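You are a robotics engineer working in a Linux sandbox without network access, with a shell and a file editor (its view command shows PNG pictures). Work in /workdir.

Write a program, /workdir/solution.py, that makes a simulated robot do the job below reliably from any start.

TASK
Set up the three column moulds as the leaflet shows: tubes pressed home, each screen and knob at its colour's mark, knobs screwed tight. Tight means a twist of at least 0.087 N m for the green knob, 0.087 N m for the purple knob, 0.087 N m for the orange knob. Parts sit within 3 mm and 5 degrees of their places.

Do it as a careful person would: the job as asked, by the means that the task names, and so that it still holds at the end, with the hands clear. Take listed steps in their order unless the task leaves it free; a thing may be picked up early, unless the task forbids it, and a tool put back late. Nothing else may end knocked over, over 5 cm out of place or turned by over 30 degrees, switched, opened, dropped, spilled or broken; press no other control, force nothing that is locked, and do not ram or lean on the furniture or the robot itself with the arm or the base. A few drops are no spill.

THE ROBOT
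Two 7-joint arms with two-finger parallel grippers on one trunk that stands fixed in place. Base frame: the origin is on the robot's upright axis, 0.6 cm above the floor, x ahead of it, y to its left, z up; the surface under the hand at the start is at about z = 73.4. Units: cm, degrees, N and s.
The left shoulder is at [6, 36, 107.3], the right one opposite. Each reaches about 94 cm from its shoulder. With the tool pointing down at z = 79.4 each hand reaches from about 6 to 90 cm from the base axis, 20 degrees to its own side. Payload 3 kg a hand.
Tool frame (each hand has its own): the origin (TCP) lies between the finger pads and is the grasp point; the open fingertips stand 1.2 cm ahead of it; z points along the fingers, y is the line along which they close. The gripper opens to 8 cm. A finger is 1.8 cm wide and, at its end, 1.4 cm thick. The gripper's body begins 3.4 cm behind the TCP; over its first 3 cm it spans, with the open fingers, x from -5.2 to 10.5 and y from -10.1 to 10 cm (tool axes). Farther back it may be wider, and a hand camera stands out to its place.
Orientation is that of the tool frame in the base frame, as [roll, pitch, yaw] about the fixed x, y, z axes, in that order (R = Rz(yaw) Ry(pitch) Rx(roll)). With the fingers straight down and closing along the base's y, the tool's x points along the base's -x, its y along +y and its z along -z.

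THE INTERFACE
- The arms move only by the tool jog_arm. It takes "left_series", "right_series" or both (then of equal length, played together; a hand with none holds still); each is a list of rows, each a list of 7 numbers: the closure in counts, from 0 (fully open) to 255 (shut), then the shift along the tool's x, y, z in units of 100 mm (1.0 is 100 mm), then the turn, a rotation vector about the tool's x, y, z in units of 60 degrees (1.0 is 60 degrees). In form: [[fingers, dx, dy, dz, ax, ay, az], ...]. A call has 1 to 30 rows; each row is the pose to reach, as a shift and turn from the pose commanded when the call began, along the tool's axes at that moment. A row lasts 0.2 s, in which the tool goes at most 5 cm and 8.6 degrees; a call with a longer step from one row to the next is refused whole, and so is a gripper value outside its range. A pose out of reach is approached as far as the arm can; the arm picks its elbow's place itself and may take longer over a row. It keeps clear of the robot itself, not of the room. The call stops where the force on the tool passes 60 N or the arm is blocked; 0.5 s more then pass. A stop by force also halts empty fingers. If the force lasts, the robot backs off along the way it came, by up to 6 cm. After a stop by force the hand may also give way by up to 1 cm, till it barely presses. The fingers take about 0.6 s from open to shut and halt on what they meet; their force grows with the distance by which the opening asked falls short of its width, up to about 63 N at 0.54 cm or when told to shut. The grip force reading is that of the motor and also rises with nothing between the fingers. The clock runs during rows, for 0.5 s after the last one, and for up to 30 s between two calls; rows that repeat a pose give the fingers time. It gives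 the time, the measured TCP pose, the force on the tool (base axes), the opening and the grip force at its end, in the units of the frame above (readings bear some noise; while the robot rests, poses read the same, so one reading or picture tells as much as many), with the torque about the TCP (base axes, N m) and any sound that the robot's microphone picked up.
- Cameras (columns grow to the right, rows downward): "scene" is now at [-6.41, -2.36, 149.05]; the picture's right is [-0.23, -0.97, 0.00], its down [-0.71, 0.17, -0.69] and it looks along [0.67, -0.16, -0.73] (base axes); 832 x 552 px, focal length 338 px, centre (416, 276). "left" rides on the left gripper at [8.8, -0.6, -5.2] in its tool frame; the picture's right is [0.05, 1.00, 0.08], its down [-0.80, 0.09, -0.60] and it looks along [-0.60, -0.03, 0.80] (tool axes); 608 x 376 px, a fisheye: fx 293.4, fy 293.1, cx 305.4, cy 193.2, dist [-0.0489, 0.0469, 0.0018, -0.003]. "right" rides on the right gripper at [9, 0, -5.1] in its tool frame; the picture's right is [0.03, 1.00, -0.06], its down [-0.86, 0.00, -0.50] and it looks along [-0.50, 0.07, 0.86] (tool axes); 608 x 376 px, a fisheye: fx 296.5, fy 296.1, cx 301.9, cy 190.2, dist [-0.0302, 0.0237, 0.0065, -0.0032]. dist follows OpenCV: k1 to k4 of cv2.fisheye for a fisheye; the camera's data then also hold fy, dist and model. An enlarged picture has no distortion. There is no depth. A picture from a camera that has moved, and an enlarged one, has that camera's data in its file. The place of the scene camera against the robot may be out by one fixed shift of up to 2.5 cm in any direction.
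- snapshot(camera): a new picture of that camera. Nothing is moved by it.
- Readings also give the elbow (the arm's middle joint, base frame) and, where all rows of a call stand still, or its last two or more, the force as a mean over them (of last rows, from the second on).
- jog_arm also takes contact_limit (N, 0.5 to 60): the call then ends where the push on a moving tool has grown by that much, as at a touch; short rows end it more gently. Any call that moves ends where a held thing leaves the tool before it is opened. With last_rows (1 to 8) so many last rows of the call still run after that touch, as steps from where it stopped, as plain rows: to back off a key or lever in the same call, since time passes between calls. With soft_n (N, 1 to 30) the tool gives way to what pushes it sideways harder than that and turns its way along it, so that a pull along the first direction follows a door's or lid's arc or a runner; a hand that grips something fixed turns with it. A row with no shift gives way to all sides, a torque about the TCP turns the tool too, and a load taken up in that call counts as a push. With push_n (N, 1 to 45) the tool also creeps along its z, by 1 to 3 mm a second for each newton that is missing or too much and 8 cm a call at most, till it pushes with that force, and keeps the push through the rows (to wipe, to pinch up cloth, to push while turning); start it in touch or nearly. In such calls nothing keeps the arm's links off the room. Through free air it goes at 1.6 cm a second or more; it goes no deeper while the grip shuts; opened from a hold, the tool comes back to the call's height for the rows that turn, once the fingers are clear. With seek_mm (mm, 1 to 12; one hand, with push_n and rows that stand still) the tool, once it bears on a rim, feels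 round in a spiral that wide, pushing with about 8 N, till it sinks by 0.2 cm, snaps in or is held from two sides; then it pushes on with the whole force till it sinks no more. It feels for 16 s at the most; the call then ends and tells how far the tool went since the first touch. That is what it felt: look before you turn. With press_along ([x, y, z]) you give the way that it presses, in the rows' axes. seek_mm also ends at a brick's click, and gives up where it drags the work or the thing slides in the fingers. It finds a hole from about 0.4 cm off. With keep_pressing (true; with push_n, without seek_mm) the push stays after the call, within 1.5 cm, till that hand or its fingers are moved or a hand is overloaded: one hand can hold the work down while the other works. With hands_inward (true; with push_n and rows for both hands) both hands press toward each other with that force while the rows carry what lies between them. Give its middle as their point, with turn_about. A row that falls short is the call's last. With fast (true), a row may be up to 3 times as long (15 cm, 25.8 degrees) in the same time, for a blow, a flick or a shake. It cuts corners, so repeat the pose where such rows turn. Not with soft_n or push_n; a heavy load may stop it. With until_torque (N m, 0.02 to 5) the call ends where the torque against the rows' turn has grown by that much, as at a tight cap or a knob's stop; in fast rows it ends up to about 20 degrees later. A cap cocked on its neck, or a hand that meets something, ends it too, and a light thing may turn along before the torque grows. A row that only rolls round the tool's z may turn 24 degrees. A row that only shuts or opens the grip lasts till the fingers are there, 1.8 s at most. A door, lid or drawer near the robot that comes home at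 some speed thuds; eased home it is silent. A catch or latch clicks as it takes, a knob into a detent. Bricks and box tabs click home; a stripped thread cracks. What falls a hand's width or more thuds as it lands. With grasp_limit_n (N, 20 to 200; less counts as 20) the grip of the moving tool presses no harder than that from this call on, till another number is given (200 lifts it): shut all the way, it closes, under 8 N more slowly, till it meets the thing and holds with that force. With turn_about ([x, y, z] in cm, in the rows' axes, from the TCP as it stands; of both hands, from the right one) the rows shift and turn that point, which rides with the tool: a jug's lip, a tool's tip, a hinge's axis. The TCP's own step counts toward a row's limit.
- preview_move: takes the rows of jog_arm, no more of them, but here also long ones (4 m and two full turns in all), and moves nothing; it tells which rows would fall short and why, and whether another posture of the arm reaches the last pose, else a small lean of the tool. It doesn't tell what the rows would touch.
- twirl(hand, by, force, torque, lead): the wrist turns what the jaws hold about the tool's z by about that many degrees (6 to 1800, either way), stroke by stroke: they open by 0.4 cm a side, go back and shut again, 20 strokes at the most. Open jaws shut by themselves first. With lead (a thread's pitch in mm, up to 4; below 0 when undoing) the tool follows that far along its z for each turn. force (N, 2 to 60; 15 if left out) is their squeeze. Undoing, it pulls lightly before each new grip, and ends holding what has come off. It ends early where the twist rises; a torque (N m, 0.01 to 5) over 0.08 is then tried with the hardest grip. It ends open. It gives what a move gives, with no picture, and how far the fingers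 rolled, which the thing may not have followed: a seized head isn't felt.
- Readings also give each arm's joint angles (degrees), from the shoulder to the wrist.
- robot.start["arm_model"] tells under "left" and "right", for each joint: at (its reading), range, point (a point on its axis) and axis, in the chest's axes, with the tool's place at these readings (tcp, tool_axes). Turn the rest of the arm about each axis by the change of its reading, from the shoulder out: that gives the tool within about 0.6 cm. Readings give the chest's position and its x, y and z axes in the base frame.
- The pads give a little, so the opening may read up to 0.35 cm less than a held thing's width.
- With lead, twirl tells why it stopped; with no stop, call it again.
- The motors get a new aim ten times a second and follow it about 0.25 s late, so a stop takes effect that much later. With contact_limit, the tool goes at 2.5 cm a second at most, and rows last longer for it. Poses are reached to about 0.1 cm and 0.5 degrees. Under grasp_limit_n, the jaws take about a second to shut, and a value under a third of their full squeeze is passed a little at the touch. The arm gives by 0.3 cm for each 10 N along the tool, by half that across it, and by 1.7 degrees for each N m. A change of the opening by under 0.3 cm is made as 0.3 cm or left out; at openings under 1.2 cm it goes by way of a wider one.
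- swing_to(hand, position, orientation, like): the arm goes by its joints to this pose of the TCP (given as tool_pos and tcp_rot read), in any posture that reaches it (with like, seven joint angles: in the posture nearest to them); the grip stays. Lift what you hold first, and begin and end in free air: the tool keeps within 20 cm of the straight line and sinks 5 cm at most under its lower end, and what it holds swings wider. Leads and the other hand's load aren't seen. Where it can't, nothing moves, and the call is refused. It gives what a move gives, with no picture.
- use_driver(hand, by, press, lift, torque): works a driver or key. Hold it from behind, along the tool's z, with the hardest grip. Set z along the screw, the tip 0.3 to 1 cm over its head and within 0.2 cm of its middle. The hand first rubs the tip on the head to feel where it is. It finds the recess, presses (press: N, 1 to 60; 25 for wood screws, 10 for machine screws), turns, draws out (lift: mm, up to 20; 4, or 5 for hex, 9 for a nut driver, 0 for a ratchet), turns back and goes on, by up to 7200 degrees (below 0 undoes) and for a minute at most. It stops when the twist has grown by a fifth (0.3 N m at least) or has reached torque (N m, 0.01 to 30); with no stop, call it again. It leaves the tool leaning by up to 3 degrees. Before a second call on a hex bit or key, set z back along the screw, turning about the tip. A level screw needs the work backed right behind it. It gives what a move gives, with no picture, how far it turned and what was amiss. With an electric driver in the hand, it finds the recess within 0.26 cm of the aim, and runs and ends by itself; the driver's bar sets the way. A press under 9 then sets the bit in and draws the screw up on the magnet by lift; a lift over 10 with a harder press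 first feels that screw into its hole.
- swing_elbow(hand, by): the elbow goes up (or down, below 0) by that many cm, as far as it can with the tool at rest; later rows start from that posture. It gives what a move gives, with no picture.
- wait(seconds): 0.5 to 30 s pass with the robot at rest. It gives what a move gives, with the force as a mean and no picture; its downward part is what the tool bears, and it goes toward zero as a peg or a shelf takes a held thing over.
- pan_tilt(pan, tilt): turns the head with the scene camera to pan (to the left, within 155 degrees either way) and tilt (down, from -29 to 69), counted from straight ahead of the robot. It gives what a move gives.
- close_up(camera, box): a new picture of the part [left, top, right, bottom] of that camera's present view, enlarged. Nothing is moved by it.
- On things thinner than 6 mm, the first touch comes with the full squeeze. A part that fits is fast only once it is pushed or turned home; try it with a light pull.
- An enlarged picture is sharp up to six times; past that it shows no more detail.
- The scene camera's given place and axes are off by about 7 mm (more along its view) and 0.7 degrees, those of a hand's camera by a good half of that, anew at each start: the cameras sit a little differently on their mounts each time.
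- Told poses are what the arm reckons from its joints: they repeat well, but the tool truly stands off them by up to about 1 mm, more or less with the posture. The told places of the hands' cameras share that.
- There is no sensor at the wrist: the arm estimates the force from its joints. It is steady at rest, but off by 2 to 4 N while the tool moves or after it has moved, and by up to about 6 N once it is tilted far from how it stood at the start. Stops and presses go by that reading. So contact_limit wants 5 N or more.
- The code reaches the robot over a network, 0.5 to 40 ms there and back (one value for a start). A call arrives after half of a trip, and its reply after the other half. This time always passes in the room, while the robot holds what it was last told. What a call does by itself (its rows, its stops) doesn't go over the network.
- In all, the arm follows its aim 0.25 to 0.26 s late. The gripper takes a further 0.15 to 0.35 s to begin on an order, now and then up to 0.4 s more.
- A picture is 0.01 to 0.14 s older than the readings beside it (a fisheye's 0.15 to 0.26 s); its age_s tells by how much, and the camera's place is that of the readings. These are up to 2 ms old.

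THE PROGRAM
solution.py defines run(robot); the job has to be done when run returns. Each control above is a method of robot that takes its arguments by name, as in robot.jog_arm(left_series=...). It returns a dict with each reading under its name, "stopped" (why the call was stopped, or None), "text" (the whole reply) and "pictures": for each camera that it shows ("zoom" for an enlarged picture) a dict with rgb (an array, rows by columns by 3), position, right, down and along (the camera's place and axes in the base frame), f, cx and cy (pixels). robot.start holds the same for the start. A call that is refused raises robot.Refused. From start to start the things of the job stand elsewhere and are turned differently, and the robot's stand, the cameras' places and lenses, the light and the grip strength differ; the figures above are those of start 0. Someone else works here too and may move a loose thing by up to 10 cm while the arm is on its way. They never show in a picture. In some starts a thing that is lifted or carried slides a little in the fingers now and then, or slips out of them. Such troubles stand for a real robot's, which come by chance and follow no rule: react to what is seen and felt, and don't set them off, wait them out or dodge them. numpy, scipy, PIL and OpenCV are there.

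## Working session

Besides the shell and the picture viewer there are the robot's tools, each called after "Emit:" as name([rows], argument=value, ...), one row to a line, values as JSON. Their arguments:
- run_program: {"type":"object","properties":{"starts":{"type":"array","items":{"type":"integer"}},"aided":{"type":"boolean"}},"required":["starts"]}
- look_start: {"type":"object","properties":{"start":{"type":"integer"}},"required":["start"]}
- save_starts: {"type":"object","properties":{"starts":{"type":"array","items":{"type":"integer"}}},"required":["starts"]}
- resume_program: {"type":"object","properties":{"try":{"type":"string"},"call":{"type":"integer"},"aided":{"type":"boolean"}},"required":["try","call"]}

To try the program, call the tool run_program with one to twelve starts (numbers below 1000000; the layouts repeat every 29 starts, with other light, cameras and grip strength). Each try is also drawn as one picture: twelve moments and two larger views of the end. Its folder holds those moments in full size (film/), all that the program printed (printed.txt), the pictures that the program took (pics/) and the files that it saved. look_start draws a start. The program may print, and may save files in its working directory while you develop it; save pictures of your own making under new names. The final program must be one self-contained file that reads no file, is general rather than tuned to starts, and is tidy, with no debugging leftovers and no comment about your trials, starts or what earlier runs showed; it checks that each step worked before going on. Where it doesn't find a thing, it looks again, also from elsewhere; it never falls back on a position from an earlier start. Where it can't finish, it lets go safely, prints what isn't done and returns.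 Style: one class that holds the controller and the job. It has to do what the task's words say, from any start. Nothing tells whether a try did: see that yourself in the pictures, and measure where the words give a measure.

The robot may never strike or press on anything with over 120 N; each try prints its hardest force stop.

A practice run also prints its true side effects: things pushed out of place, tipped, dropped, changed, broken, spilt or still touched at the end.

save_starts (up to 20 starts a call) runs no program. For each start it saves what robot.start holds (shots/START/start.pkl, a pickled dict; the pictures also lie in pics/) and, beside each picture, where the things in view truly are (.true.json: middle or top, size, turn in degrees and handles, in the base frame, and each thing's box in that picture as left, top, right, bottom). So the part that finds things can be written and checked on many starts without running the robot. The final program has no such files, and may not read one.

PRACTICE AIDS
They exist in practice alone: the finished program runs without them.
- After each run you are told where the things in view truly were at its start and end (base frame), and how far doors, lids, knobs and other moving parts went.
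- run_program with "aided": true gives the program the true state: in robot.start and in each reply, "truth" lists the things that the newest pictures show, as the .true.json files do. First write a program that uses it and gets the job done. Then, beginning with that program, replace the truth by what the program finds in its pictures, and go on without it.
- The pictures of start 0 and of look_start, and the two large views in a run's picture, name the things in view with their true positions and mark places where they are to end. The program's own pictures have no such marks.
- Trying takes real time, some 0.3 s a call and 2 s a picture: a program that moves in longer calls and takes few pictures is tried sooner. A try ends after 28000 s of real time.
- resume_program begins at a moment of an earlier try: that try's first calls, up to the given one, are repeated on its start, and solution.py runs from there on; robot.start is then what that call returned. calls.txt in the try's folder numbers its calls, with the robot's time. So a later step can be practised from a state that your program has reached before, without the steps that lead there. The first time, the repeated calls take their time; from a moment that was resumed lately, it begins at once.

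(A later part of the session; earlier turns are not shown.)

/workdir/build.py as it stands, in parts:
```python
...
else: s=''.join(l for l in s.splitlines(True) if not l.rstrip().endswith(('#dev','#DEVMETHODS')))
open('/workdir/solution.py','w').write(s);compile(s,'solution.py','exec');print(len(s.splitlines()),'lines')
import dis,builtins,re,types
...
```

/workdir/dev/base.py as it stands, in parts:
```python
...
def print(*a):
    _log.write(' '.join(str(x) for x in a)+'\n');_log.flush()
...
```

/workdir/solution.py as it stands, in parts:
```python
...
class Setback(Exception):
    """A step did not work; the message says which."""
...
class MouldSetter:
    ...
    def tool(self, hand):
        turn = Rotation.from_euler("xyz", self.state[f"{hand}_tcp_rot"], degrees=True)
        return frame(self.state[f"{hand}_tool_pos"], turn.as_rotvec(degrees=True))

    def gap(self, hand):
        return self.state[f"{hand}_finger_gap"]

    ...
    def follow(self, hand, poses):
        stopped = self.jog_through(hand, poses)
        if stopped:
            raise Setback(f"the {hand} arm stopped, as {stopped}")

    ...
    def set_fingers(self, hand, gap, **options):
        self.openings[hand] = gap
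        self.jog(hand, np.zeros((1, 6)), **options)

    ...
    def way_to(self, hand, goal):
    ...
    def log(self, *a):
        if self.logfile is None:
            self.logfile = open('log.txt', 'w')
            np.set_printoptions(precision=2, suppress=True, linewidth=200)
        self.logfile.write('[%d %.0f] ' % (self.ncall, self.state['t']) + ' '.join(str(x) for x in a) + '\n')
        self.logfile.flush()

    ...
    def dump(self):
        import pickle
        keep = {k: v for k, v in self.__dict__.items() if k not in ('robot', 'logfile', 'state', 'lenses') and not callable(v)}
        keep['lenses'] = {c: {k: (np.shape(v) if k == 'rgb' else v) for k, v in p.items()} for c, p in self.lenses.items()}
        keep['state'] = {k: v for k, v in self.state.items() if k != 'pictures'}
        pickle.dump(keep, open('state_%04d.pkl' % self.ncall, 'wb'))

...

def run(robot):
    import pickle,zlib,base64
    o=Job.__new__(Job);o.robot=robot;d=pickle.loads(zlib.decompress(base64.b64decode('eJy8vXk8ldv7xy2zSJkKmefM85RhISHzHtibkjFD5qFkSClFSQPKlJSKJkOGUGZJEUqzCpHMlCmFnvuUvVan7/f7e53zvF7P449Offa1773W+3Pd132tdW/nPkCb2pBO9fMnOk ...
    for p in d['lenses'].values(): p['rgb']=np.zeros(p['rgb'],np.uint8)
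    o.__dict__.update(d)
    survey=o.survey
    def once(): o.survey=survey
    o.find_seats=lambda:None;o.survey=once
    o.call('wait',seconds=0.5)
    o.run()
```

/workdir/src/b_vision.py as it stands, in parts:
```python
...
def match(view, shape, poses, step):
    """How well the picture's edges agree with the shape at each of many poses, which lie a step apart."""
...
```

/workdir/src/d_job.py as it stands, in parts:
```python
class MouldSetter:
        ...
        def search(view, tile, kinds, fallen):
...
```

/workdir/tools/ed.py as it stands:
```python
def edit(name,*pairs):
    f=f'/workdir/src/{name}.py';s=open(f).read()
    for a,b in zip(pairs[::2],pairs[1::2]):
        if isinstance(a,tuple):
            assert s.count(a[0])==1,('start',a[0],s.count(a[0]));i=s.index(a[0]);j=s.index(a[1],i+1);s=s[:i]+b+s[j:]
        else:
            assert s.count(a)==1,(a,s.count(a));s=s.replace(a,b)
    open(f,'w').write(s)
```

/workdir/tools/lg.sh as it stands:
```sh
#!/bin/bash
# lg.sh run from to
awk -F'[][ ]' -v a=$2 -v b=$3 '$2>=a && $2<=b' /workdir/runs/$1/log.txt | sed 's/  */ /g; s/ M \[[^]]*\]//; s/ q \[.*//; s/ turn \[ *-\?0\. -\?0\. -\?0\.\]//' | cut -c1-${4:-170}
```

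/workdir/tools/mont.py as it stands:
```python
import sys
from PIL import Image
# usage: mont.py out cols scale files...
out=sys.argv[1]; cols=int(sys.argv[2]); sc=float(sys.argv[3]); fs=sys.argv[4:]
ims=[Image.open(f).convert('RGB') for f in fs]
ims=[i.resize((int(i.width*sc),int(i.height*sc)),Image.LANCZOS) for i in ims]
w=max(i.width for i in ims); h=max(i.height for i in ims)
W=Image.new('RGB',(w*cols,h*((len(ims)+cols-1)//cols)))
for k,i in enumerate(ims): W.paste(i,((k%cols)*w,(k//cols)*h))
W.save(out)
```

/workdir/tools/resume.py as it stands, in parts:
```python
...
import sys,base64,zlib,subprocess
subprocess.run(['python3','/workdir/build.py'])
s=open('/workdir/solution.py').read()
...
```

```bash
cd /workdir && cat > /tmp/e.py <<'E'
import sys;sys.path.insert(0,'/workdir/tools')
from ed import edit
edit('d_job',
'''        merit = 20 + np.minimum(clear, 8) + np.minimum(clear_above, 14) / 2 - abs(reach - 62) / 6 - carry / 12
''','''        near_edge = cKDTree(self.bare).query(self.bare - (8, 0, 0))[0]
        merit = 20 + np.minimum(clear, 8) + (np.minimum(clear_above, 14) - near_edge) / 2
        merit -= abs(reach - 62) / 6 + carry / 12
''')
E
python3 /tmp/e.py && cat > tools/drops.py <<'E'
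"""practice build that lets go of some parts on the way, to exercise the recovery; no tightening"""
import subprocess,sys
subprocess.run(['python3','/workdir/build.py'])
s=open('/workdir/solution.py').read()
s=s[:s.index('def run(robot)')]+'''
class Job(MouldSetter):
    def tighten(self, seat):
        seat.tight = True

    def travel(self, hand, goal):
        if not hasattr(self, 'dice'):
            self.dice = np.random.default_rng(int(100 * sum(self.robot.start['left_tool_pos'])) + %s)
            self.todo = {k: self.dice.integers(3) for k in self.dice.choice(%s, %s, replace=False)}
        kind = self.held.part.kind if self.held else None
        if kind in self.todo and sum(kind in s.parts for s in self.seats) >= self.todo[kind]:
            del self.todo[kind]
            path = self.way_to(hand, goal)
            k = int(self.dice.random() ** 1.5 * 0.8 * len(path))
            if k: self.follow(hand, path[:k])
            self.log('LET GO', kind, k, len(path), (self.tool(hand) @ self.held.pose)[:3, 3])
            self.held = None
            self.openings[hand] = self.gap(hand) + 0.6
            self.follow(hand, path[k:k + 2])
            self.set_fingers(hand, 0)
            self.dropped.add(kind)
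            self.dump()
            raise Setback(f"the {kind} was let go for practice")
        super().travel(hand, goal)


def run(robot):
    Job(robot).run()
''' % (sys.argv[1], sys.argv[3:] or list('cup tube screen guide knob'.split()), sys.argv[2])
open('/workdir/solution.py','w').write(s)
E
python3 tools/drops.py 0 3
```

```text
1482 lines
```

Emit:
run_program(starts=[0,2,3,5,7,8,10,13])

```text
start 0: the program ran to its end; ended at 1202 s after 727 calls; force stops 0; side effects: cm knob0 was dropped, not set down; picture: runs/022_start0/film.png
truly, at the start (base frame, cm): end cup middle [60.7, 7.4, 74.7], turned -93.0 degrees; green screen middle [82.6, -47.1, 81.7], turned -81.0 degrees; centring guide middle [55.0, -34.5, 74.4], turned -122.0 degrees; end cup middle [69.0, 7.1, 74.7], turned -121.0 degrees; purple screen middle [57.8, -50.9, 81.7], turned -63.0 degrees; centring guide middle [74.8, -43.3, 74.4], turned -104.0 degrees; end cup middle [83.1, 4.2, 74.7], turned -95.0 degrees; orange screen middle [71.9, -55.9, 81.7], turned -124.0 degrees; centring guide middle [93.2, -41.0, 74.4], turned -120.0 degrees; clear tube middle [56.0, 17.3, 79.2], turned -91.0 degrees; green knob middle [62.0, -19.5, 74.7], turned -64.0 degrees; clear tube middle [64.1, 16.5, 79.2], turned -109.0 degrees; purple knob middle [65.8, -15.6, 74.7], turned -111.0 degrees; clear tube middle [80.0, 12.9, 79.2], turned -91.0 degrees; orange knob middle [66.7, -31.7, 74.7], turned -75.0 degrees; cross divider middle [66.9, 58.9, 75.9], turned -91.0 degrees
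truly, at the end (base frame, cm): end cup middle [78.2, -17.4, 76.3], turned -140.0 degrees; green screen middle [78.3, -7.3, 83.8], turned -38.0 degrees; centring guide middle [78.3, -17.3, 87.2], turned -102.0 degrees; end cup middle [78.4, -7.4, 76.3], turned -69.0 degrees; purple screen middle [78.3, -17.3, 83.8], turned -33.0 degrees; centring guide middle [78.4, -7.4, 87.2], turned -83.0 degrees; end cup middle [78.0, -27.4, 76.3], turned -37.0 degrees; orange screen middle [78.1, -27.5, 83.8], turned -78.0 degrees; centring guide middle [78.0, -27.4, 87.2], turned 85.0 degrees; clear tube middle [78.0, -27.4, 81.3], turned -124.0 degrees; green knob middle [68.2, -6.8, 74.7], turned 12.0 degrees; clear tube middle [78.4, -7.4, 81.3], turned -118.0 degrees; purple knob middle [78.3, -17.3, 92.9], turned -107.0 degrees; clear tube middle [78.2, -17.4, 81.3], turned -115.0 degrees; orange knob middle [78.1, -27.5, 92.9], turned -80.0 degrees
Looking again: the cup slipped out of the fingers.
Looking again: the fingers met something on the way to the cup.
Looking again: the screen was let go for practice.
Looking again: the guide was let go for practice.
Looking again: the tube slipped out of the fingers.
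Looking again: the knob was let go for practice.
Looking again: a knob is missing.
Looking again: a knob is missing.
Looking again: a knob is missing.
Not done: the green mould lacks its knob.

start 2: the program ran to its end; ended at 721 s after 468 calls; force stops 0; side effects: cm knob0 was dropped, not set down; picture: runs/022_start2/film.png
truly, at the start (base frame, cm): end cup middle [62.5, -38.8, 74.4], turned -107.0 degrees; green screen middle [60.3, -58.3, 81.4], turned -121.0 degrees; centring guide middle [58.7, -49.1, 74.1], turned -136.0 degrees; end cup middle [66.8, -8.0, 74.4], turned -95.0 degrees; purple screen middle [90.2, -43.5, 81.4], turned -116.0 degrees; centring guide middle [60.5, 5.1, 74.1], turned -107.0 degrees; end cup middle [79.8, 4.4, 74.4], turned -79.0 degrees; orange screen middle [71.8, -51.4, 81.4], turned -98.0 degrees; centring guide middle [80.6, -45.6, 74.1], turned -95.0 degrees; clear tube middle [62.4, 13.6, 78.9], turned -95.0 degrees; green knob middle [56.8, -27.7, 74.3], turned -134.0 degrees; clear tube middle [72.5, 10.1, 78.9], turned -99.0 degrees; purple knob middle [56.8, -21.2, 74.3], turned -84.0 degrees; clear tube middle [83.4, 12.0, 78.9], turned -84.0 degrees; orange knob middle [65.7, -29.8, 74.3], turned -110.0 degrees
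truly, at the end (base frame, cm): end cup middle [79.3, -21.8, 76.0], turned -94.0 degrees; green screen middle [79.9, -11.9, 83.5], turned -80.0 degrees; centring guide middle [58.7, -49.1, 74.1], turned -136.0 degrees; end cup middle [80.0, -11.9, 76.0], turned -101.0 degrees; purple screen middle [91.0, -45.1, 74.3], turned -138.0 degrees; centring guide middle [79.9, -11.9, 86.9], turned -127.0 degrees; end cup middle [88.2, -0.3, 74.4], turned 163.0 degrees; orange screen middle [71.8, -51.4, 81.4], turned -98.0 degrees; centring guide middle [80.6, -45.6, 74.1], turned -95.0 degrees; clear tube middle [80.0, -11.9, 81.0], turned -87.0 degrees; green knob middle [56.6, -27.0, 74.3], turned -145.0 degrees; clear tube middle [79.3, -21.8, 81.0], turned -122.0 degrees; purple knob middle [56.8, -21.2, 74.3], turned -84.0 degrees; clear tube middle [83.4, 12.0, 78.9], turned -84.0 degrees; orange knob middle [65.7, -29.8, 74.3], turned -110.0 degrees
Looking again: the cup was let go for practice.
Looking again: there is no clear way to take a cup.
Looking again: there is no clear way to take a cup.
Looking again: there is no clear way to take a cup.
Looking again: the screen was let go for practice.
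Looking again: there is no clear way to take a screen.
Looking again: there is no clear way to take a screen.
Looking again: there is no clear way to take a screen.
Looking again: the knob was let go for practice.
Looking again: there is no clear way to take a knob.
Looking again: there is no clear way to take a knob.
Looking again: there is no clear way to take a knob.
Not done: the green mould lacks its knob.
Not done: the purple mould lacks its screen, guide, knob.
Not done: the orange mould lacks its cup, tube, screen, guide, knob.

start 3: the program ran to its end; ended at 927 s after 612 calls; force stops 0; side effects: cm screen2 was dropped, not set down; picture: runs/022_start3/film.png
truly, at the start (base frame, cm): end cup middle [59.3, 8.0, 75.3], turned -56.0 degrees; green screen middle [57.7, -46.3, 81.9], turned -63.0 degrees; centring guide middle [60.3, -33.3, 75.0], turned -91.0 degrees; end cup middle [76.4, 6.7, 75.3], turned -82.0 degrees; purple screen middle [77.3, -51.9, 81.9], turned -127.0 degrees; centring guide middle [67.6, -33.6, 75.0], turned -70.0 degrees; end cup middle [83.2, 0.4, 75.3], turned -81.0 degrees; orange screen middle [68.5, -55.1, 81.9], turned -120.0 degrees; centring guide middle [84.4, -38.2, 75.0], turned -56.0 degrees; clear tube middle [65.6, 22.9, 79.5], turned -91.0 degrees; green knob middle [61.8, -17.2, 75.3], turned -118.0 degrees; clear tube middle [76.5, 17.9, 79.5], turned -75.0 degrees; purple knob middle [69.3, -19.6, 75.3], turned -118.0 degrees; clear tube middle [85.7, 18.6, 79.5], turned -79.0 degrees; orange knob middle [67.1, -23.3, 75.3], turned -80.0 degrees
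truly, at the end (base frame, cm): end cup middle [79.1, -18.5, 76.8], turned -82.0 degrees; green screen middle [79.4, -9.1, 83.8], turned -32.0 degrees; centring guide middle [79.1, -18.5, 87.0], turned -64.0 degrees; end cup middle [79.5, -9.1, 76.8], turned -88.0 degrees; purple screen middle [79.1, -18.5, 83.8], turned -102.0 degrees; centring guide middle [79.4, -9.1, 87.0], turned -15.0 degrees; end cup middle [78.7, -27.9, 76.8], turned 162.0 degrees; orange screen middle [64.5, -17.5, 75.3], turned 179.0 degrees; centring guide middle [84.4, -38.2, 75.0], turned -56.0 degrees; clear tube middle [79.5, -9.1, 81.5], turned -100.0 degrees; green knob middle [79.4, -9.1, 92.4], turned -81.0 degrees; clear tube middle [78.7, -27.9, 81.5], turned -130.0 degrees; purple knob middle [71.2, -15.4, 75.3], turned 138.0 degrees; clear tube middle [79.1, -18.5, 81.5], turned -127.0 degrees; orange knob middle [67.1, -62.5, 75.3], turned -107.0 degrees
Looking again: the cup was let go for practice.
Looking again: the cup is not where it was seen.
Looking again: the tube was let go for practice.
Looking again: the screen was let go for practice.
Looking again: the knob is not where it was seen.
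Looking again: the knob is not where it was seen.
Looking again: the knob is not where it was seen.
Looking again: there is no clear way to take a screen.
Looking again: there is no clear way to take a screen.
Looking again: there is no clear way to take a screen.
Looking again: there is no clear way to take a knob.
Looking again: there is no clear way to take a knob.
Looking again: there is no clear way to take a knob.
Not done: the purple mould lacks its knob.
Not done: the orange mould lacks its screen, guide, knob.

start 5: the program ran to its end; ended at 1171 s after 799 calls; force stops 0; side effects: none; picture: runs/022_start5/film.png
truly, at the start (base frame, cm): end cup middle [76.1, -33.0, 75.8], turned -76.0 degrees; green screen middle [62.4, -43.5, 83.0], turned -77.0 degrees; centring guide middle [64.0, -32.0, 75.5], turned -80.0 degrees; end cup middle [71.9, 13.2, 75.8], turned -118.0 degrees; purple screen middle [91.9, -37.0, 83.0], turned -45.0 degrees; centring guide middle [80.6, 15.0, 75.5], turned -110.0 degrees; end cup middle [60.8, 8.7, 75.8], turned -80.0 degrees; orange screen middle [71.1, -43.6, 83.0], turned -59.0 degrees; centring guide middle [82.4, -39.3, 75.5], turned -85.0 degrees; clear tube middle [56.3, 22.3, 80.4], turned -65.0 degrees; green knob middle [70.5, -6.3, 75.7], turned -102.0 degrees; clear tube middle [65.0, 23.7, 80.4], turned -62.0 degrees; purple knob middle [69.4, -21.9, 75.7], turned -113.0 degrees; clear tube middle [75.0, 24.0, 80.4], turned -105.0 degrees; orange knob middle [70.0, 1.1, 75.7], turned -107.0 degrees
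truly, at the end (base frame, cm): end cup middle [79.3, -10.0, 77.5], turned -79.0 degrees; green screen middle [78.4, 0.4, 85.2], turned -65.0 degrees; centring guide middle [79.9, -20.4, 88.7], turned -72.0 degrees; end cup middle [78.5, 0.3, 77.5], turned -150.0 degrees; purple screen middle [68.3, -51.4, 75.7], turned -3.0 degrees; centring guide middle [80.6, 15.0, 75.5], turned -110.0 degrees; end cup middle [79.9, -20.4, 77.5], turned -107.0 degrees; orange screen middle [79.9, -20.5, 85.2], turned -71.0 degrees; centring guide middle [78.5, 0.3, 88.7], turned -48.0 degrees; clear tube middle [79.9, -20.4, 82.6], turned -72.0 degrees; green knob middle [78.4, 0.4, 94.6], turned -63.0 degrees; clear tube middle [78.5, 0.3, 82.6], turned -91.0 degrees; purple knob middle [69.4, -21.9, 75.7], turned -113.0 degrees; clear tube middle [79.3, -10.0, 82.6], turned -143.0 degrees; orange knob middle [79.9, -20.5, 94.6], turned -72.0 degrees; cross divider middle [61.2, 64.9, 76.9], turned -86.0 degrees
Looking again: the cup is not where it was seen.
Looking again: the cup was let go for practice.
Looking again: the tube slipped out of the fingers.
Looking again: the screen was let go for practice.
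Looking again: the screen slipped out of the fingers.
Not done: the purple mould lacks its screen, guide, knob.

start 7: the program ran to its end; ended at 752 s after 544 calls; force stops 1, the hardest at 66 N; side effects: none; picture: runs/022_start7/film.png
truly, at the start (base frame, cm): end cup middle [59.1, -6.7, 75.6], turned -139.0 degrees; green screen middle [76.7, 6.9, 82.4], turned -108.0 degrees; centring guide middle [55.4, -42.7, 75.3], turned -109.0 degrees; end cup middle [71.0, -7.2, 75.6], turned -86.0 degrees; purple screen middle [61.1, 12.1, 82.4], turned -98.0 degrees; centring guide middle [86.0, -39.3, 75.3], turned -94.0 degrees; end cup middle [64.4, -47.8, 75.6], turned -63.0 degrees; orange screen middle [86.8, -48.4, 82.4], turned -67.0 degrees; centring guide middle [58.2, -17.7, 75.3], turned -98.0 degrees; clear tube middle [50.4, -57.8, 80.0], turned -82.0 degrees; green knob middle [56.1, -33.5, 75.5], turned -87.0 degrees; clear tube middle [68.2, -58.7, 80.0], turned -90.0 degrees; purple knob middle [82.8, -5.8, 75.5], turned -125.0 degrees; clear tube middle [86.0, 2.9, 80.0], turned -108.0 degrees; orange knob middle [62.0, -31.7, 75.5], turned -49.0 degrees; cross divider middle [71.8, 50.9, 76.8], turned -97.0 degrees
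truly, at the end (base frame, cm): 
Looking again: the tube was let go for practice.
Looking again: the guide slipped out of the fingers.
Looking again: there is no clear way to take a guide.
Looking again: there is no clear way to take a guide.
Looking again: there is no clear way to take a guide.
Looking again: the knob was let go for practice.
Looking again: there is no clear way to take a knob.
Looking again: there is no clear way to take a knob.
Looking again: there is no clear way to take a knob.
Not done: the purple mould lacks its knob.
Not done: the orange mould lacks its guide, knob.

start 8: the program ran to its end; ended at 1034 s after 737 calls; force stops 0; side effects: none; picture: runs/022_start8/film.png
truly, at the start (base frame, cm): end cup middle [59.8, -29.2, 75.9], turned -72.0 degrees; green screen middle [80.2, -47.5, 82.9], turned -56.0 degrees; centring guide middle [63.0, 4.6, 75.6], turned -76.0 degrees; end cup middle [70.7, 14.5, 75.9], turned -118.0 degrees; purple screen middle [62.1, -44.7, 82.9], turned -72.0 degrees; centring guide middle [73.3, -33.7, 75.6], turned -117.0 degrees; end cup middle [91.0, -28.7, 75.9], turned -43.0 degrees; orange screen middle [96.8, -35.4, 82.9], turned -118.0 degrees; centring guide middle [79.3, 13.5, 75.6], turned -102.0 degrees; clear tube middle [57.6, 19.4, 80.4], turned -99.0 degrees; green knob middle [67.8, -16.3, 75.8], turned -82.0 degrees; clear tube middle [65.0, 25.1, 80.4], turned -96.0 degrees; purple knob middle [68.9, -5.9, 75.8], turned -97.0 degrees; clear tube middle [83.0, 23.8, 80.4], turned -120.0 degrees; orange knob middle [65.1, -8.8, 75.8], turned -66.0 degrees
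truly, at the end (base frame, cm): end cup middle [82.0, -22.2, 77.5], turned -69.0 degrees; green screen middle [81.1, -2.1, 85.0], turned -16.0 degrees; centring guide middle [81.5, -12.1, 88.4], turned -105.0 degrees; end cup middle [81.0, -2.1, 77.5], turned -146.0 degrees; purple screen middle [81.5, -12.1, 85.0], turned -44.0 degrees; centring guide middle [81.1, -2.1, 88.4], turned -102.0 degrees; end cup middle [81.5, -12.2, 77.5], turned -156.0 degrees; orange screen middle [70.6, -52.4, 75.8], turned 146.0 degrees; centring guide middle [79.3, 13.5, 75.6], turned -102.0 degrees; clear tube middle [82.0, -22.2, 82.5], turned -136.0 degrees; green knob middle [81.1, -2.1, 94.3], turned -59.0 degrees; clear tube middle [81.0, -2.1, 82.5], turned -109.0 degrees; purple knob middle [81.5, -12.1, 94.3], turned -91.0 degrees; clear tube middle [81.5, -12.2, 82.5], turned -126.0 degrees; orange knob middle [65.1, -8.8, 75.8], turned -66.0 degrees; cross divider middle [64.4, 63.1, 77.1], turned -87.0 degrees
Looking again: the tube was let go for practice.
Looking again: the screen was let go for practice.
Looking again: the knob is not where it was seen.
Not done: the orange mould lacks its screen, guide, knob.

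start 10: the program ran to its end; ended at 1511 s after 892 calls; force stops 0; side effects: none; picture: runs/022_start10/film.png
truly, at the start (base frame, cm): end cup middle [72.6, -41.0, 75.3], turned -115.0 degrees; green screen middle [79.1, -45.5, 82.4], turned -102.0 degrees; centring guide middle [82.0, 11.5, 75.0], turned -101.0 degrees; end cup middle [73.0, 4.6, 75.3], turned -86.0 degrees; purple screen middle [70.4, -54.7, 82.4], turned -56.0 degrees; centring guide middle [65.4, -1.0, 75.0], turned -85.0 degrees; end cup middle [63.4, -38.0, 75.3], turned -93.0 degrees; orange screen middle [60.7, -48.5, 82.4], turned -72.0 degrees; centring guide middle [94.7, -38.2, 75.0], turned -47.0 degrees; clear tube middle [60.3, 18.9, 79.9], turned -116.0 degrees; green knob middle [60.0, -22.0, 75.3], turned -113.0 degrees; clear tube middle [71.2, 12.8, 79.9], turned -108.0 degrees; purple knob middle [72.3, -26.4, 75.3], turned -121.0 degrees; clear tube middle [90.7, 16.3, 79.9], turned -81.0 degrees; orange knob middle [66.7, -30.7, 75.3], turned -77.0 degrees; cross divider middle [66.6, 59.5, 76.4], turned -88.0 degrees
truly, at the end (base frame, cm): end cup middle [81.6, -26.4, 77.0], turned -104.0 degrees; green screen middle [70.0, -40.4, 82.4], turned 31.0 degrees; centring guide middle [82.0, 11.5, 75.0], turned -101.0 degrees; end cup middle [81.1, -5.9, 77.0], turned -107.0 degrees; purple screen middle [81.4, -16.2, 84.6], turned -18.0 degrees; centring guide middle [81.5, -16.2, 88.0], turned -84.0 degrees; end cup middle [81.4, -16.2, 77.0], turned -85.0 degrees; orange screen middle [81.6, -26.4, 84.6], turned -53.0 degrees; centring guide middle [81.6, -26.4, 88.0], turned -83.0 degrees; clear tube middle [81.4, -16.2, 82.0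], turned -154.0 degrees; green knob middle [60.0, -22.0, 75.3], turned -113.0 degrees; clear tube middle [81.6, -26.4, 82.0], turned -130.0 degrees; purple knob middle [81.4, -16.2, 93.8], turned -93.0 degrees; clear tube middle [81.1, -5.9, 82.0], turned -106.0 degrees; orange knob middle [81.6, -26.4, 93.8], turned -112.0 degrees
Looking again: the cup is not where it was seen.
Looking again: the tube was let go for practice.
Looking again: the screen was let go for practice.
Looking again: the right arm stopped, as it fell short.
Looking again: the right arm stopped, as it fell short.
Looking again: the right arm stopped, as it fell short.
Looking again: the right arm stopped, as it fell short.
Looking again: the right arm stopped, as it fell short.
Looking again: the right arm stopped, as it fell short.
Looking again: the right arm stopped, as it fell short.
Looking again: the right arm stopped, as it fell short.
Looking again: the right arm stopped, as it fell short.
Looking again: the right arm stopped, as it fell short.
Looking again: the right arm stopped, as it fell short.
Looking again: the right arm stopped, as it fell short.
Looking again: the right arm stopped, as it fell short.
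Looking again: the right arm stopped, as it fell short.
Looking again: the right arm stopped, as it fell short.
Looking again: the right arm stopped, as it fell short.
Looking again: the right arm stopped, as it fell short.
Looking again: the guide was let go for practice.
Not done: the green mould lacks its screen, guide, knob.

start 13: the program ran to its end; ended at 1129 s after 799 calls; force stops 0; side effects: none; picture: runs/022_start13/film.png
truly, at the start (base frame, cm): end cup middle [87.5, -5.7, 75.3], turned -86.0 degrees; green screen middle [68.9, -55.9, 82.0], turned -77.0 degrees; centring guide middle [56.8, -38.9, 75.0], turned -112.0 degrees; end cup middle [60.6, -21.7, 75.3], turned -113.0 degrees; purple screen middle [88.7, -63.1, 82.0], turned -87.0 degrees; centring guide middle [76.8, -48.4, 75.0], turned -125.0 degrees; end cup middle [64.8, -47.3, 75.3], turned -121.0 degrees; orange screen middle [61.2, -61.0, 82.0], turned -106.0 degrees; centring guide middle [60.7, -8.4, 75.0], turned -90.0 degrees; clear tube middle [63.6, 12.9, 79.6], turned -105.0 degrees; green knob middle [65.5, -28.8, 75.2], turned -89.0 degrees; clear tube middle [72.1, 10.1, 79.6], turned -61.0 degrees; purple knob middle [70.6, -5.4, 75.2], turned -94.0 degrees; clear tube middle [90.2, 4.9, 79.6], turned -57.0 degrees; orange knob middle [58.1, -31.1, 75.2], turned -103.0 degrees
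truly, at the end (base frame, cm): end cup middle [76.2, -26.4, 76.8], turned 95.0 degrees; green screen middle [65.7, -59.0, 75.2], turned -146.0 degrees; centring guide middle [75.1, -35.9, 87.3], turned -101.0 degrees; end cup middle [77.2, -16.8, 76.8], turned -97.0 degrees; purple screen middle [76.3, -26.4, 84.0], turned -46.0 degrees; centring guide middle [76.8, -48.4, 75.0], turned -125.0 degrees; end cup middle [75.1, -35.9, 76.8], turned -71.0 degrees; orange screen middle [75.1, -35.8, 84.0], turned -74.0 degrees; centring guide middle [76.2, -26.4, 87.3], turned -87.0 degrees; clear tube middle [77.2, -16.8, 81.6], turned -85.0 degrees; green knob middle [64.1, -36.6, 75.2], turned -62.0 degrees; clear tube middle [75.1, -35.9, 81.6], turned -97.0 degrees; purple knob middle [76.3, -26.4, 92.7], turned -142.0 degrees; clear tube middle [76.2, -26.4, 81.6], turned -91.0 degrees; orange knob middle [75.1, -35.8, 92.7], turned -116.0 degrees
Looking again: the cup was let go for practice.
Looking again: the fingers met something on the way to the cup.
Looking again: the screen was let go for practice.
Not done: the green mould lacks its screen, guide, knob.
```

```bash
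cd /workdir; cat > tools/ev.py <<'E'
"""ev.py run [from to]: events after setbacks, compact"""
import sys,re
run=sys.argv[1];a,b=(int(x) for x in sys.argv[2:4]) if len(sys.argv)>3 else (0,1e9)
show=0;last=None
for l in open(f'/workdir/runs/{run}/log.txt'):
    m=re.match(r'\[(\d+) ',l)
    if not m or not a<=int(m[1])<=b: continue
    l=re.sub(r'\s+',' ',l).replace('[ ','[').replace(' ]',']');l=re.sub(r'^\[(\d+) \d+\]',r'\1',l);l=re.sub(r'(\d\d\.\d)\d',r'\1',l)
    if 'SURVEY' in l:
        items=[x for x in l.split(';') if 'FALLEN' in x]
        t=l.split()[0]+' SURVEY '+re.search(r'missing (set\(\)|\{.*?\})',l)[1]+' '+';'.join(re.sub(r'.*missing (set\(\)|\{.*?\})','',x) for x in items)
        if show: print(t[:230])
    elif 'SETBACK' in l or 'LET GO' in l or 'CRASH' in l or 'heard: t' in l or 'stopped in' in l and 'touch' not in l:
        show=3
        if 'for practice' not in l: print(l[:150])
    elif 'MOVE' in l and show:
        show-=1;print(l[:170])
E
for s in 0 2 3; do echo == $s; python3 tools/ev.py 022_start$s; done
```

```text
== 0
124 > stopped in row 3 (right hand): the held thing left the tool; the commanded pose is now the measured one 
124 SETBACK the cup slipped out of the fingers 
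139 SURVEY set() 
139 MOVE cup None right -> orange cost 0.3 room 2.38 [67.1 0.04 76.0] tilt 0 roll 15 => [78.0 -27.4 77.7] tilt 0 roll -15 
146 SETBACK the fingers met something on the way to the cup 
161 SURVEY set() 
161 MOVE cup None right -> orange cost 0.4 room 1.46 [67.5 -6.94 76.0] tilt 0 roll 37 => [78.0 -27.4 77.7] tilt 0 roll -15 
181 MOVE screen green right -> table cost 0.3 room 2.19 [82.8 -47.1 88.4] tilt 0 roll 7 => [62.9 -64.1 88.4] tilt 0 roll -15 
190 LET GO screen 8 14 [69.5 -48.3 78.9] 
204 SURVEY set() 
204 MOVE guide None right -> table cost 10.7 room 0.74 [92.6 -40.8 75.2] tilt 35 roll -167 => [62.6 -6.71 75.2] tilt 35 roll -54 
214 LET GO guide 7 24 [86.6 -33.8 85.4] 
215 > heard: thud 
229 SURVEY set() 
229 MOVE guide None right -> table cost 6.9 room 0.96 [89.2 -34. 75.2] tilt 18 roll -189 => [62.6 -6.71 75.2] tilt 18 roll -12 
250 MOVE tube None right -> green cost 0.5 room 1.10 [64.0 16.4 83.7] tilt 0 roll 15 => [78.4 -7.32 85.8] tilt 0 roll -15 
259 > stopped in row 3 (right hand): the held thing left the tool; the commanded pose is now the measured one 
259 SETBACK the tube slipped out of the fingers 
278 SURVEY set() 
278 MOVE tube None right -> green cost 0.4 room 1.04 [65.9 13.2 83.7] tilt 0 roll -8 => [78.4 -7.32 85.8] tilt 0 roll -15 
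309 MOVE tube None right -> orange cost 0.3 room 3.40 [56. 17.2 83.7] tilt 0 roll -8 => [78.0 -27.4 85.8] tilt 0 roll -15 
336 MOVE tube None left -> table cost 3.1 room 2.64 [80. 12.9 83.7] tilt 0 roll 23 => [65.6 3.12 83.7] tilt 0 roll 15 
557 LET GO knob 8 14 [69.1 -11.0 95.3] 
558 > heard: thud, thud 
600 SURVEY {'knob'} 
600 SETBACK a knob is missing 
641 SURVEY {'knob'} 
641 SETBACK a knob is missing 
682 SURVEY {'knob'} 
682 SETBACK a knob is missing 
723 SURVEY {'knob'} 
== 2
102 LET GO cup 22 53 [75.9 -1.82 86.2] 
103 > heard: thud 
119 SURVEY set() 
119 SETBACK there is no clear way to take a cup 
129 SURVEY set() 
129 SETBACK there is no clear way to take a cup 
139 SURVEY set() 
139 SETBACK there is no clear way to take a cup 
149 SURVEY set() 
149 MOVE tube None right -> green cost 0.3 room 1.63 [62.4 13.5 83.4] tilt 0 roll 15 => [80.0 -11.8 85.5] tilt 0 roll -15 
174 MOVE tube None right -> purple cost 1.5 room 1.22 [72.4 10.1 83.4] tilt 6 roll -16 => [79.3 -21.8 85.5] tilt 6 roll -16 
197 MOVE screen green right -> green cost 1.3 room 3.31 [60.4 -58.2 88.1] tilt 6 roll -17 => [80.0 -11.8 90.2] tilt 6 roll -16 
227 LET GO screen 2 18 [85.5 -39.5 80.8] 
245 SURVEY set()  purple screen [85.2 -39.3] 0.63 FALLEN [0.7 -0.71 -0.11]
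245 SETBACK there is no clear way to take a screen 
257 SURVEY set()  purple screen [85.2 -39.3] 0.63 FALLEN [0.7 -0.7 -0.11]
257 SETBACK there is no clear way to take a screen 
269 SURVEY set()  purple screen [85.2 -39.3] 0.63 FALLEN [0.7 -0.7 -0.11]
269 SETBACK there is no clear way to take a screen 
281 SURVEY set()  purple screen [85.2 -39.3] 0.64 FALLEN [0.7 -0.71 -0.11]
281 MOVE guide None right -> green cost 0.0 room 3.40 [60.5 5.09 74.8] tilt 0 roll -15 => [80.0 -11.8 87.6] tilt 0 roll -15 
301 MOVE knob green right -> green cost 0.3 room 1.41 [56.8 -27.6 75.1] tilt 0 roll -22 => [80.0 -11.8 93.5] tilt 0 roll -15 
310 LET GO knob 2 14 [56.7 -27.5 81.9] 
311 > heard: thud 
350 SURVEY set()  purple screen [85.2 -39.3] 0.64 FALLEN [0.7 -0.71 -0.11]
350 SETBACK there is no clear way to take a knob 
388 SURVEY set()  purple screen [85.2 -39.3] 0.65 FALLEN [0.7 -0.71 -0.11]
388 SETBACK there is no clear way to take a knob 
426 SURVEY set()  purple screen [85.2 -39.3] 0.65 FALLEN [0.7 -0.7 -0.11]
426 SETBACK there is no clear way to take a knob 
464 SURVEY set()  purple screen [85.2 -39.3] 0.62 FALLEN [0.7 -0.71 -0.11]; cup [74.9 -5.8] 0.66 FALLEN [-0.07 -1. -0.]
== 3
62 LET GO cup 0 11 [59.4 8.12 79.6] 
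83 SURVEY set() 
83 MOVE cup None right -> purple cost 0.0 room 3.40 [60.7 6.15 76.6] tilt 0 roll -15 => [79.2 -18.5 78.1] tilt 0 roll -15 
104 MOVE cup None right -> green cost 3.7 room 0.77 [76.4 6.79 76.6] tilt 12 roll -8 => [79.6 -9.06 78.1] tilt 12 roll -18 
107 SETBACK the cup is not where it was seen 
124 SURVEY set() 
124 MOVE cup None right -> green cost 0.2 room 2.67 [68.7 2.85 76.6] tilt 0 roll -8 => [79.6 -9.06 78.1] tilt 0 roll -15 
145 MOVE cup None right -> orange cost 10.1 room 0.30 [83.3 0.48 76.6] tilt 25 roll -190 => [78.8 -27.9 78.1] tilt 25 roll -74 
166 MOVE tube None right -> green cost 4.1 room 1.40 [65.6 23.0 83.7] tilt 18 roll -9 => [79.6 -9.06 85.7] tilt 18 roll -19 
176 LET GO tube 1 11 [67.0 19.8 79.8] 
197 SURVEY set() 
197 MOVE tube None right -> green cost 2.3 room 0.83 [69.0 15.5 83.8] tilt 6 roll -0 => [79.6 -9.06 85.7] tilt 6 roll -16 
227 MOVE tube None left -> table cost 3.1 room 2.64 [76.5 18.0 83.8] tilt 0 roll 7 => [67.7 2.26 83.8] tilt 0 roll 15 
248 MOVE tube None right -> orange cost 0.2 room 2.65 [67.7 2.21 83.7] tilt 0 roll -23 => [78.8 -27.9 85.7] tilt 0 roll -15 
338 LET GO screen 8 16 [67.0 -29.2 90.0] 
339 > heard: thud 
358 SURVEY set()  orange screen [64.3 -25.2] 0.69 FALLEN [0.01 0.99 -0.11]
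358 MOVE knob purple right -> table cost 3.8 room 0.08 [70.4 -15.2 76.0] tilt 0 roll 0 => [67.1 -62.5 76.0] tilt 0 roll -15 
362 SETBACK the knob is not where it was seen 
381 SURVEY set()  orange screen [64.3 -25.2] 0.68 FALLEN [0. 0.99 -0.11]
381 MOVE knob purple right -> table cost 4.2 room 0.08 [70.4 -15.2 76.0] tilt 0 roll 0 => [67.1 -62.5 76.0] tilt 0 roll -15 
385 SETBACK the knob is not where it was seen 
404 SURVEY set()  orange screen [64.3 -25.2] 0.69 FALLEN [0.01 0.99 -0.11]
404 MOVE knob purple right -> table cost 4.8 room 0.08 [70.4 -15.2 76.0] tilt 0 roll 0 => [67.1 -62.5 76.0] tilt 0 roll -15 
408 SETBACK the knob is not where it was seen 
427 SURVEY set()  purple knob [71.2 -15.4] 0.86 FALLEN [0. -0. -1.]; orange screen [64.3 -25.2] 0.68 FALLEN [0.01 0.99 -0.11]
427 MOVE knob orange right -> table cost 2.8 room 0.37 [69.1 -19.9 76.0] tilt 0 roll 0 => [67.1 -62.5 76.0] tilt 0 roll -15 
448 MOVE screen purple right -> purple cost 0.0 room 3.40 [77.5 -52.1 88.2] tilt 0 roll -15 => [79.2 -18.5 90.1] tilt 0 roll -15 
468 MOVE screen green right -> green cost 1.4 room 3.30 [57.8 -46.4 88.2] tilt 6 roll -17 => [79.6 -9.06 90.1] tilt 6 roll -16 
487 SETBACK there is no clear way to take a screen 
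502 SURVEY set()  purple knob [71.2 -15.4] 0.85 FALLEN [0. -0. -1.]; orange screen [64.3 -25.2] 0.67 FALLEN [0.01 0.99 -0.11]
502 SETBACK there is no clear way to take a screen 
512 SURVEY set()  purple knob [71.2 -15.4] 0.85 FALLEN [0. 0. -1.]; orange screen [64.3 -25.2] 0.68 FALLEN [0.01 0.99 -0.11]
512 SETBACK there is no clear way to take a screen 
522 SURVEY set()  purple knob [71.2 -15.4] 0.86 FALLEN [0. 0. -1.]; orange screen [64.3 -25.2] 0.69 FALLEN [0.01 0.99 -0.11]
522 MOVE guide None right -> purple cost 0.3 room 1.28 [60.3 -33.4 75.7] tilt 0 roll -15 => [79.2 -18.5 87.7] tilt 0 roll -30 
541 MOVE guide None right -> green cost 1.5 room 1.08 [67.6 -33.6 75.7] tilt 0 roll 22 => [79.6 -9.06 87.7] tilt 0 roll -15 
559 MOVE knob green right -> green cost 1.7 room 2.68 [56.3 -17.2 76.0] tilt 6 roll 28 => [79.6 -9.06 93.3] tilt 6 roll -16 
577 SETBACK there is no clear way to take a knob 
592 SURVEY set()  purple knob [71.2 -15.4] 0.84 FALLEN [0. 0. -1.]; orange screen [64.3 -25.2] 0.68 FALLEN [0.01 0.99 -0.11]
592 SETBACK there is no clear way to take a knob 
602 SURVEY set()  purple knob [71.2 -15.4] 0.84 FALLEN [0. 0. -1.]; orange screen [64.3 -25.2] 0.68 FALLEN [0. 0.99 -0.11]
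602 SETBACK there is no clear way to take a knob 
612 SURVEY set()  purple knob [71.2 -15.4] 0.84 FALLEN [0. 0. -1.]; orange screen [64.3 -25.2] 0.68 FALLEN [0. 0.99 -0.11]
```

```bash
cd /workdir && for s in 5 7 8 13; do echo == $s; python3 tools/ev.py 022_start$s | cut -c1-150 | awk '!/MOVE/ || n++<7' | head -24; done; echo == 10;  python3 tools/ev.py 022_start10 | grep -A7 "LET GO screen" | cut -c1-150; for s in 5 8 13; do echo == $s; grep -c "MOVE screen" runs/022_start$s/log.txt; done
```

```text
== 5
75 SETBACK the cup is not where it was seen 
87 SURVEY set() 
87 MOVE cup None right -> purple cost 0.2 room 1.75 [70.9 -30.7 77.3] tilt 0 roll -30 => [79.2 -10.0 78.9] tilt 0 roll -15 
108 MOVE cup None left -> green cost 6.2 room 1.19 [71.8 13.0 77.3] tilt 6 roll -95 => [78.5 0.33 78.9] tilt 6 roll 8 
122 LET GO cup 3 18 [73.0 10.8 80.1] 
138 SURVEY set() 
138 MOVE cup None right -> green cost 4.4 room 0.41 [73.1 10.6 77.3] tilt 12 roll -17 => [78.5 0.33 78.9] tilt 12 roll -17 
158 MOVE knob orange right -> table cost 2.0 room 0.46 [69.9 1.04 76.6] tilt 0 roll 23 => [60.6 -4.82 76.6] tilt 0 roll -15 
178 MOVE tube None right -> orange cost 0.3 room 2.01 [56.2 22.1 85.2] tilt 0 roll 15 => [79.9 -20.4 87.4] tilt 0 roll -15 
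214 > stopped in row 4 (right hand): the held thing left the tool; the commanded pose is now the measured one 
214 SETBACK the tube slipped out of the fingers 
231 SURVEY set() 
231 MOVE tube None right -> green cost 3.9 room 1.58 [64.9 23.6 85.2] tilt 18 roll -27 => [78.5 0.33 87.4] tilt 18 roll -19 
258 MOVE tube None left -> purple cost 11.7 room 2.53 [74.9 23.8 85.2] tilt 25 roll -0 => [79.2 -10.0 87.4] tilt 25 roll 19 
341 LET GO screen 7 24 [79.8 -36.7 80.1] 
357 SURVEY set()  purple screen [75.5 -35.] 0.68 FALLEN [-0.6 -0.79 -0.11]
674 > stopped in row 4 (right hand): the held thing left the tool; the commanded pose is now the measured one 
674 SETBACK the screen slipped out of the fingers 
715 SURVEY {'screen'} 
== 7
138 LET GO tube 2 11 [69.7 -52.2 80.1] 
158 SURVEY set()  tube [63.1 -49.3] 0.74 FALLEN [-0.1 1. -0.]
158 MOVE tube None right -> table cost 14.0 room 0.33 [62.9 -47.9 76.7] tilt 35 roll 53 => [66.3 -51.4 84.4] tilt 56 roll -131 
179 MOVE tube None right -> purple cost 0.0 room 3.40 [50.5 -57.9 84.4] tilt 0 roll -15 => [76.0 -26.1 86.4] tilt 0 roll -15 
208 > stopped in row 2 (right hand): the force on the tool passed its limit at 66 N (the readings are from after the stop); the commanded pose is now 
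214 MOVE tube None right -> orange cost 0.4 room 3.39 [66.3 -51.4 84.4] tilt 0 roll -15 => [74.8 -35.9 86.4] tilt 0 roll -45 
249 MOVE tube None left -> table cost 12.0 room 0.16 [86.0 3.03 84.4] tilt 25 roll 37 => [69.1 -0.21 84.4] tilt 25 roll -14 
269 MOVE tube None right -> green cost 0.4 room 3.01 [69.1 -0.21 84.5] tilt 0 roll -15 => [77.1 -16.2 86.4] tilt 0 roll -30 
317 > heard: thud 
317 > stopped in row 10 (right hand): the held thing left the tool; the commanded pose is now the measured one 
317 SETBACK the guide slipped out of the fingers 
329 SURVEY set()  guide [69.8 -48.5] 0.83 FALLEN [0. -0. -1.]
329 MOVE screen purple right -> purple cost 0.0 room 3.40 [61.1 12.2 89.0] tilt 0 roll -15 => [76.0 -26.1 91.1] tilt 0 roll -15 
349 MOVE screen orange right -> orange cost 2.6 room 1.88 [87.1 -48.4 89.0] tilt 12 roll -17 => [74.8 -35.9 91.1] tilt 12 roll -18 
428 SETBACK there is no clear way to take a guide 
442 SURVEY set()  guide [69.8 -48.5] 0.83 FALLEN [0. -0. -1.]
442 SETBACK there is no clear way to take a guide 
452 SURVEY set()  guide [69.8 -48.5] 0.83 FALLEN [0. -0. -1.]
452 SETBACK there is no clear way to take a guide 
462 SURVEY set()  guide [69.8 -48.5] 0.83 FALLEN [0. -0. -1.]
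489 LET GO knob 0 18 [63.1 -7.66 79.8] 
508 SURVEY set()  purple knob [67. -5.5] 0.74 FALLEN [0. -0. -1.]; guide [69.8 -48.5] 0.82 FALLEN [0. -0. -1.]
508 SETBACK there is no clear way to take a knob 
520 SURVEY set()  purple knob [67. -5.5] 0.75 FALLEN [0. -0. -1.]; guide [69.8 -48.5] 0.83 FALLEN [0. -0. -1.]
== 8
199 LET GO tube 3 9 [74.3 20.8 79.6] 
215 SURVEY set() 
215 MOVE tube None right -> purple cost 5.9 room 1.23 [70.2 19.2 84.8] tilt 18 roll -9 => [81.5 -12.0 86.9] tilt 18 roll -37 
247 MOVE screen purple right -> purple cost 2.6 room 3.17 [62.2 -44.8 89.6] tilt 12 roll -20 => [81.5 -12.0 91.6] tilt 12 roll -17 
266 MOVE screen green right -> green cost 3.9 room 3.13 [80.3 -47.5 89.6] tilt 18 roll -20 => [80.9 -1.99 91.6] tilt 18 roll -27 
299 LET GO screen 2 14 [92.3 -37.0 79.9] 
315 SURVEY set()  orange screen [86.7 -39.9] 0.72 FALLEN [-0.86 -0.5 -0.11]
315 MOVE screen orange right -> table cost 16.6 room 0.11 [80.6 -43.4 76.3] tilt 40 roll 93 => [70.2 -51.1 76.3] tilt 40 roll 52 
335 MOVE screen orange right -> table cost 13.4 room 1.80 [70.6 -51.1 76.3] tilt 41 roll 55 => [70.2 -51.1 76.3] tilt 40 roll 52 
353 MOVE screen orange right -> table cost 13.3 room 1.81 [70.2 -51.1 76.3] tilt 41 roll 52 => [70.2 -51.1 76.3] tilt 40 roll 52 
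698 SETBACK the knob is not where it was seen 
713 SURVEY set()  orange screen [71.3 -44.2] 0.70 FALLEN [-0.09 -0.99 -0.11]
713 MOVE knob green right -> green cost 4.1 room 0.95 [70.4 -10.9 76.5] tilt 12 roll 0 => [80.9 -1.99 95.0] tilt 12 roll -8 
== 13
83 LET GO cup 5 14 [64.4 -31.2 79.1] 
128 SURVEY {'knob'}  cup [72.5 -10.8] 0.70 FALLEN [-0.11 -0.99 -0.]
128 MOVE cup None right -> table cost 8.9 room 0.78 [86.9 -5.72 76.4] tilt 30 roll -168 => [63.1 -22.2 76.4] tilt 30 roll -31 
149 MOVE cup None right -> orange cost 0.0 room 2.74 [63.1 -22.2 76.5] tilt 0 roll -15 => [75.1 -36.0 77.9] tilt 0 roll -15 
156 SETBACK the fingers met something on the way to the cup 
173 SURVEY set() 
173 MOVE knob green right -> table cost 9.0 room -0.15 [68.1 -29.5 75.8] tilt 6 roll 13 => [64.0 -36.6 75.8] tilt 6 roll -13 
193 MOVE cup None right -> purple cost 0.5 room 1.30 [63.1 -22.1 76.4] tilt 0 roll -53 => [76.1 -26.4 77.9] tilt 0 roll -15 
210 MOVE cup None right -> orange cost 0.2 room 2.06 [64.0 -27.7 76.4] tilt 0 roll -15 => [75.1 -36.0 77.9] tilt 0 roll -22 
341 LET GO screen 7 19 [66.8 -33.1 86.1] 
342 > heard: thud 
361 SURVEY set()  green screen [63.7 -23.4] 0.62 FALLEN [-0.48 0.87 -0.11]
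361 MOVE screen orange right -> orange cost 0.1 room 3.40 [61.2 -61.1 88.2] tilt 0 roll -8 => [75.1 -36.0 90.2] tilt 0 roll -15 
382 MOVE screen purple right -> purple cost 8.2 room 0.25 [88.9 -63.2 88.2] tilt 25 roll -28 => [76.1 -26.4 90.2] tilt 25 roll -57 
== 10
306 LET GO screen 0 19 [79.2 -45.5 79.5] 
322 SURVEY set() 
322 MOVE screen green right -> green cost 3.0 room 3.24 [79.0 -44.2 89.2] tilt 12 roll -18 => [81.1 -5.97 91.3] tilt 12 roll -17 
333 SETBACK the right arm stopped, as it fell short 
350 SURVEY set() 
350 MOVE screen green right -> green cost 2.9 room 3.21 [70.1 -40.4 89.2] tilt 12 roll -19 => [81.1 -5.97 91.3] tilt 12 roll -17 
361 SETBACK the right arm stopped, as it fell short 
378 SURVEY set() 
== 5
20
== 8
20
== 13
20
```

```bash
cd /workdir
cat tools/z.py; tools/lg.sh 022_start10 322 338 200 | cut -c1-260; tools/lg.sh 022_start7 192 214 130
```

```text
# z.py run cols scale calls... -> /tmp/m.png
import sys,subprocess;sys.path.insert(0,'/workdir/dev')
from util import zooms
Z=zooms('/workdir/runs/'+sys.argv[1])
subprocess.run(['python3','/workdir/tools/mont.py','/tmp/m.png',sys.argv[2],sys.argv[3]]+[Z[int(c)] if c.isdigit() else zooms('/workdir/runs/'+c.split(':')[0])[int(c.split(':')[1])] for c in sys.argv[4:]])
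[322 507] SURVEY missing set() green screen [ 79. -44.3] 0.88; guide [ 66. -13.5] 0.93; guide [82. 11.4] 0.93; guide [65.4 -1.1] 0.92; green knob [ 60.1 -22. ] 0.88; purple knob [ 72.4 -26.4] 0.86; or
[322 507] MOVE screen green right -> green cost 3.0 room 3.24 [ 79.01 -44.26 89.26] tilt 12 roll -18 => [81.15 -5.97 91.37] tilt 12 roll -17
[325 523] examine screen sup 0.87 vis 1.00 d [-0.06 -0. -0.01]
[331 533] gripped 0.61 [78.98, -44.24, 89.25] F [-1.5, -0.5, 0.8] gap 0.56
[333 538] > right hand out of reach, approached as far as the arm can: row 18 (row 18: joint 1 at its end (1 is at the shoulder); short by 2.2 cm and 0.0 degrees)
[333 538] SETBACK the right arm stopped, as it fell short
[192 293] in hand sup 0.73 vis 0.69 d [ 0.02 0.04 -0.07] turn [-0.24 -0.11 0. ]
[192 293] mouth cup sup 0.83 vis 0.69 d [ 0. -0.03 -0. ] seat [-0.08 0. 1.6 ]
[194 297] lowered 0.22 [76.07, -26.01, 86.62] F [1.2, -1.2, 0.2] gap 4.95
[196 299] press [76.1, -26.01, 86.61] F [-0.5, -1.7, 5.4] gap 4.95
[197 300] press [76.16, -26.01, 86.61] F [-1.9, -1.9, 10.5] gap 4.95
[198 301] press [76.15, -26.0, 86.6] F [-2.5, -0.5, 15.8] gap 4.95
[199 302] press [76.2, -25.99, 86.6] F [-4.8, -1.4, 19.9] gap 4.95
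[200 302] press [76.25, -25.97, 86.59] F [-4.8, -1.6, 24.8] gap 4.95
[201 303] press [76.3, -25.95, 86.57] F [-4.6, -2.0, 27.8] gap 4.95
[202 304] press [76.4, -25.96, 86.54] F [-3.2, 0.7, 30.6] gap 4.95
[203 305] press [76.3, -25.98, 85.16] F [-2.2, 0.3, 12.3] gap 4.95
[204 306] press [76.34, -25.96, 85.16] F [-3.9, -1.4, 20.5] gap 4.95
[205 307] press [76.4, -25.96, 85.15] F [-3.3, -1.4, 23.6] gap 4.95
[206 308] press [76.4, -25.95, 85.15] F [-3.5, -1.9, 27.9] gap 4.95
[207 309] press [76.46, -25.94, 85.11] F [-4.3, -0.8, 33.1] gap 4.95
[208 310] > heard: snap
[208 310] > stopped in row 2 (right hand): the force on the tool passed its limit at 66 N (the readings are from after the stop); 
[208 310] press [76.48, -25.97, 84.43] F [-2.9, -1.1, 2.5] gap 4.95
[209 311] press [76.49, -25.96, 84.43] F [-5.4, -1.3, 8.1] gap 4.95
[214 315] examine tube sup 0.80 vis 0.86 d [ 0.03 -0.04 0. ] seat [ 0.03 -0.04 2.1 ]
[214 315] MOVE tube None right -> orange cost 0.4 room 3.39 [ 66.39 -51.48 84.44] tilt 0 roll -15 => [ 74.89 -35.97 86.48] tilt 0 
```

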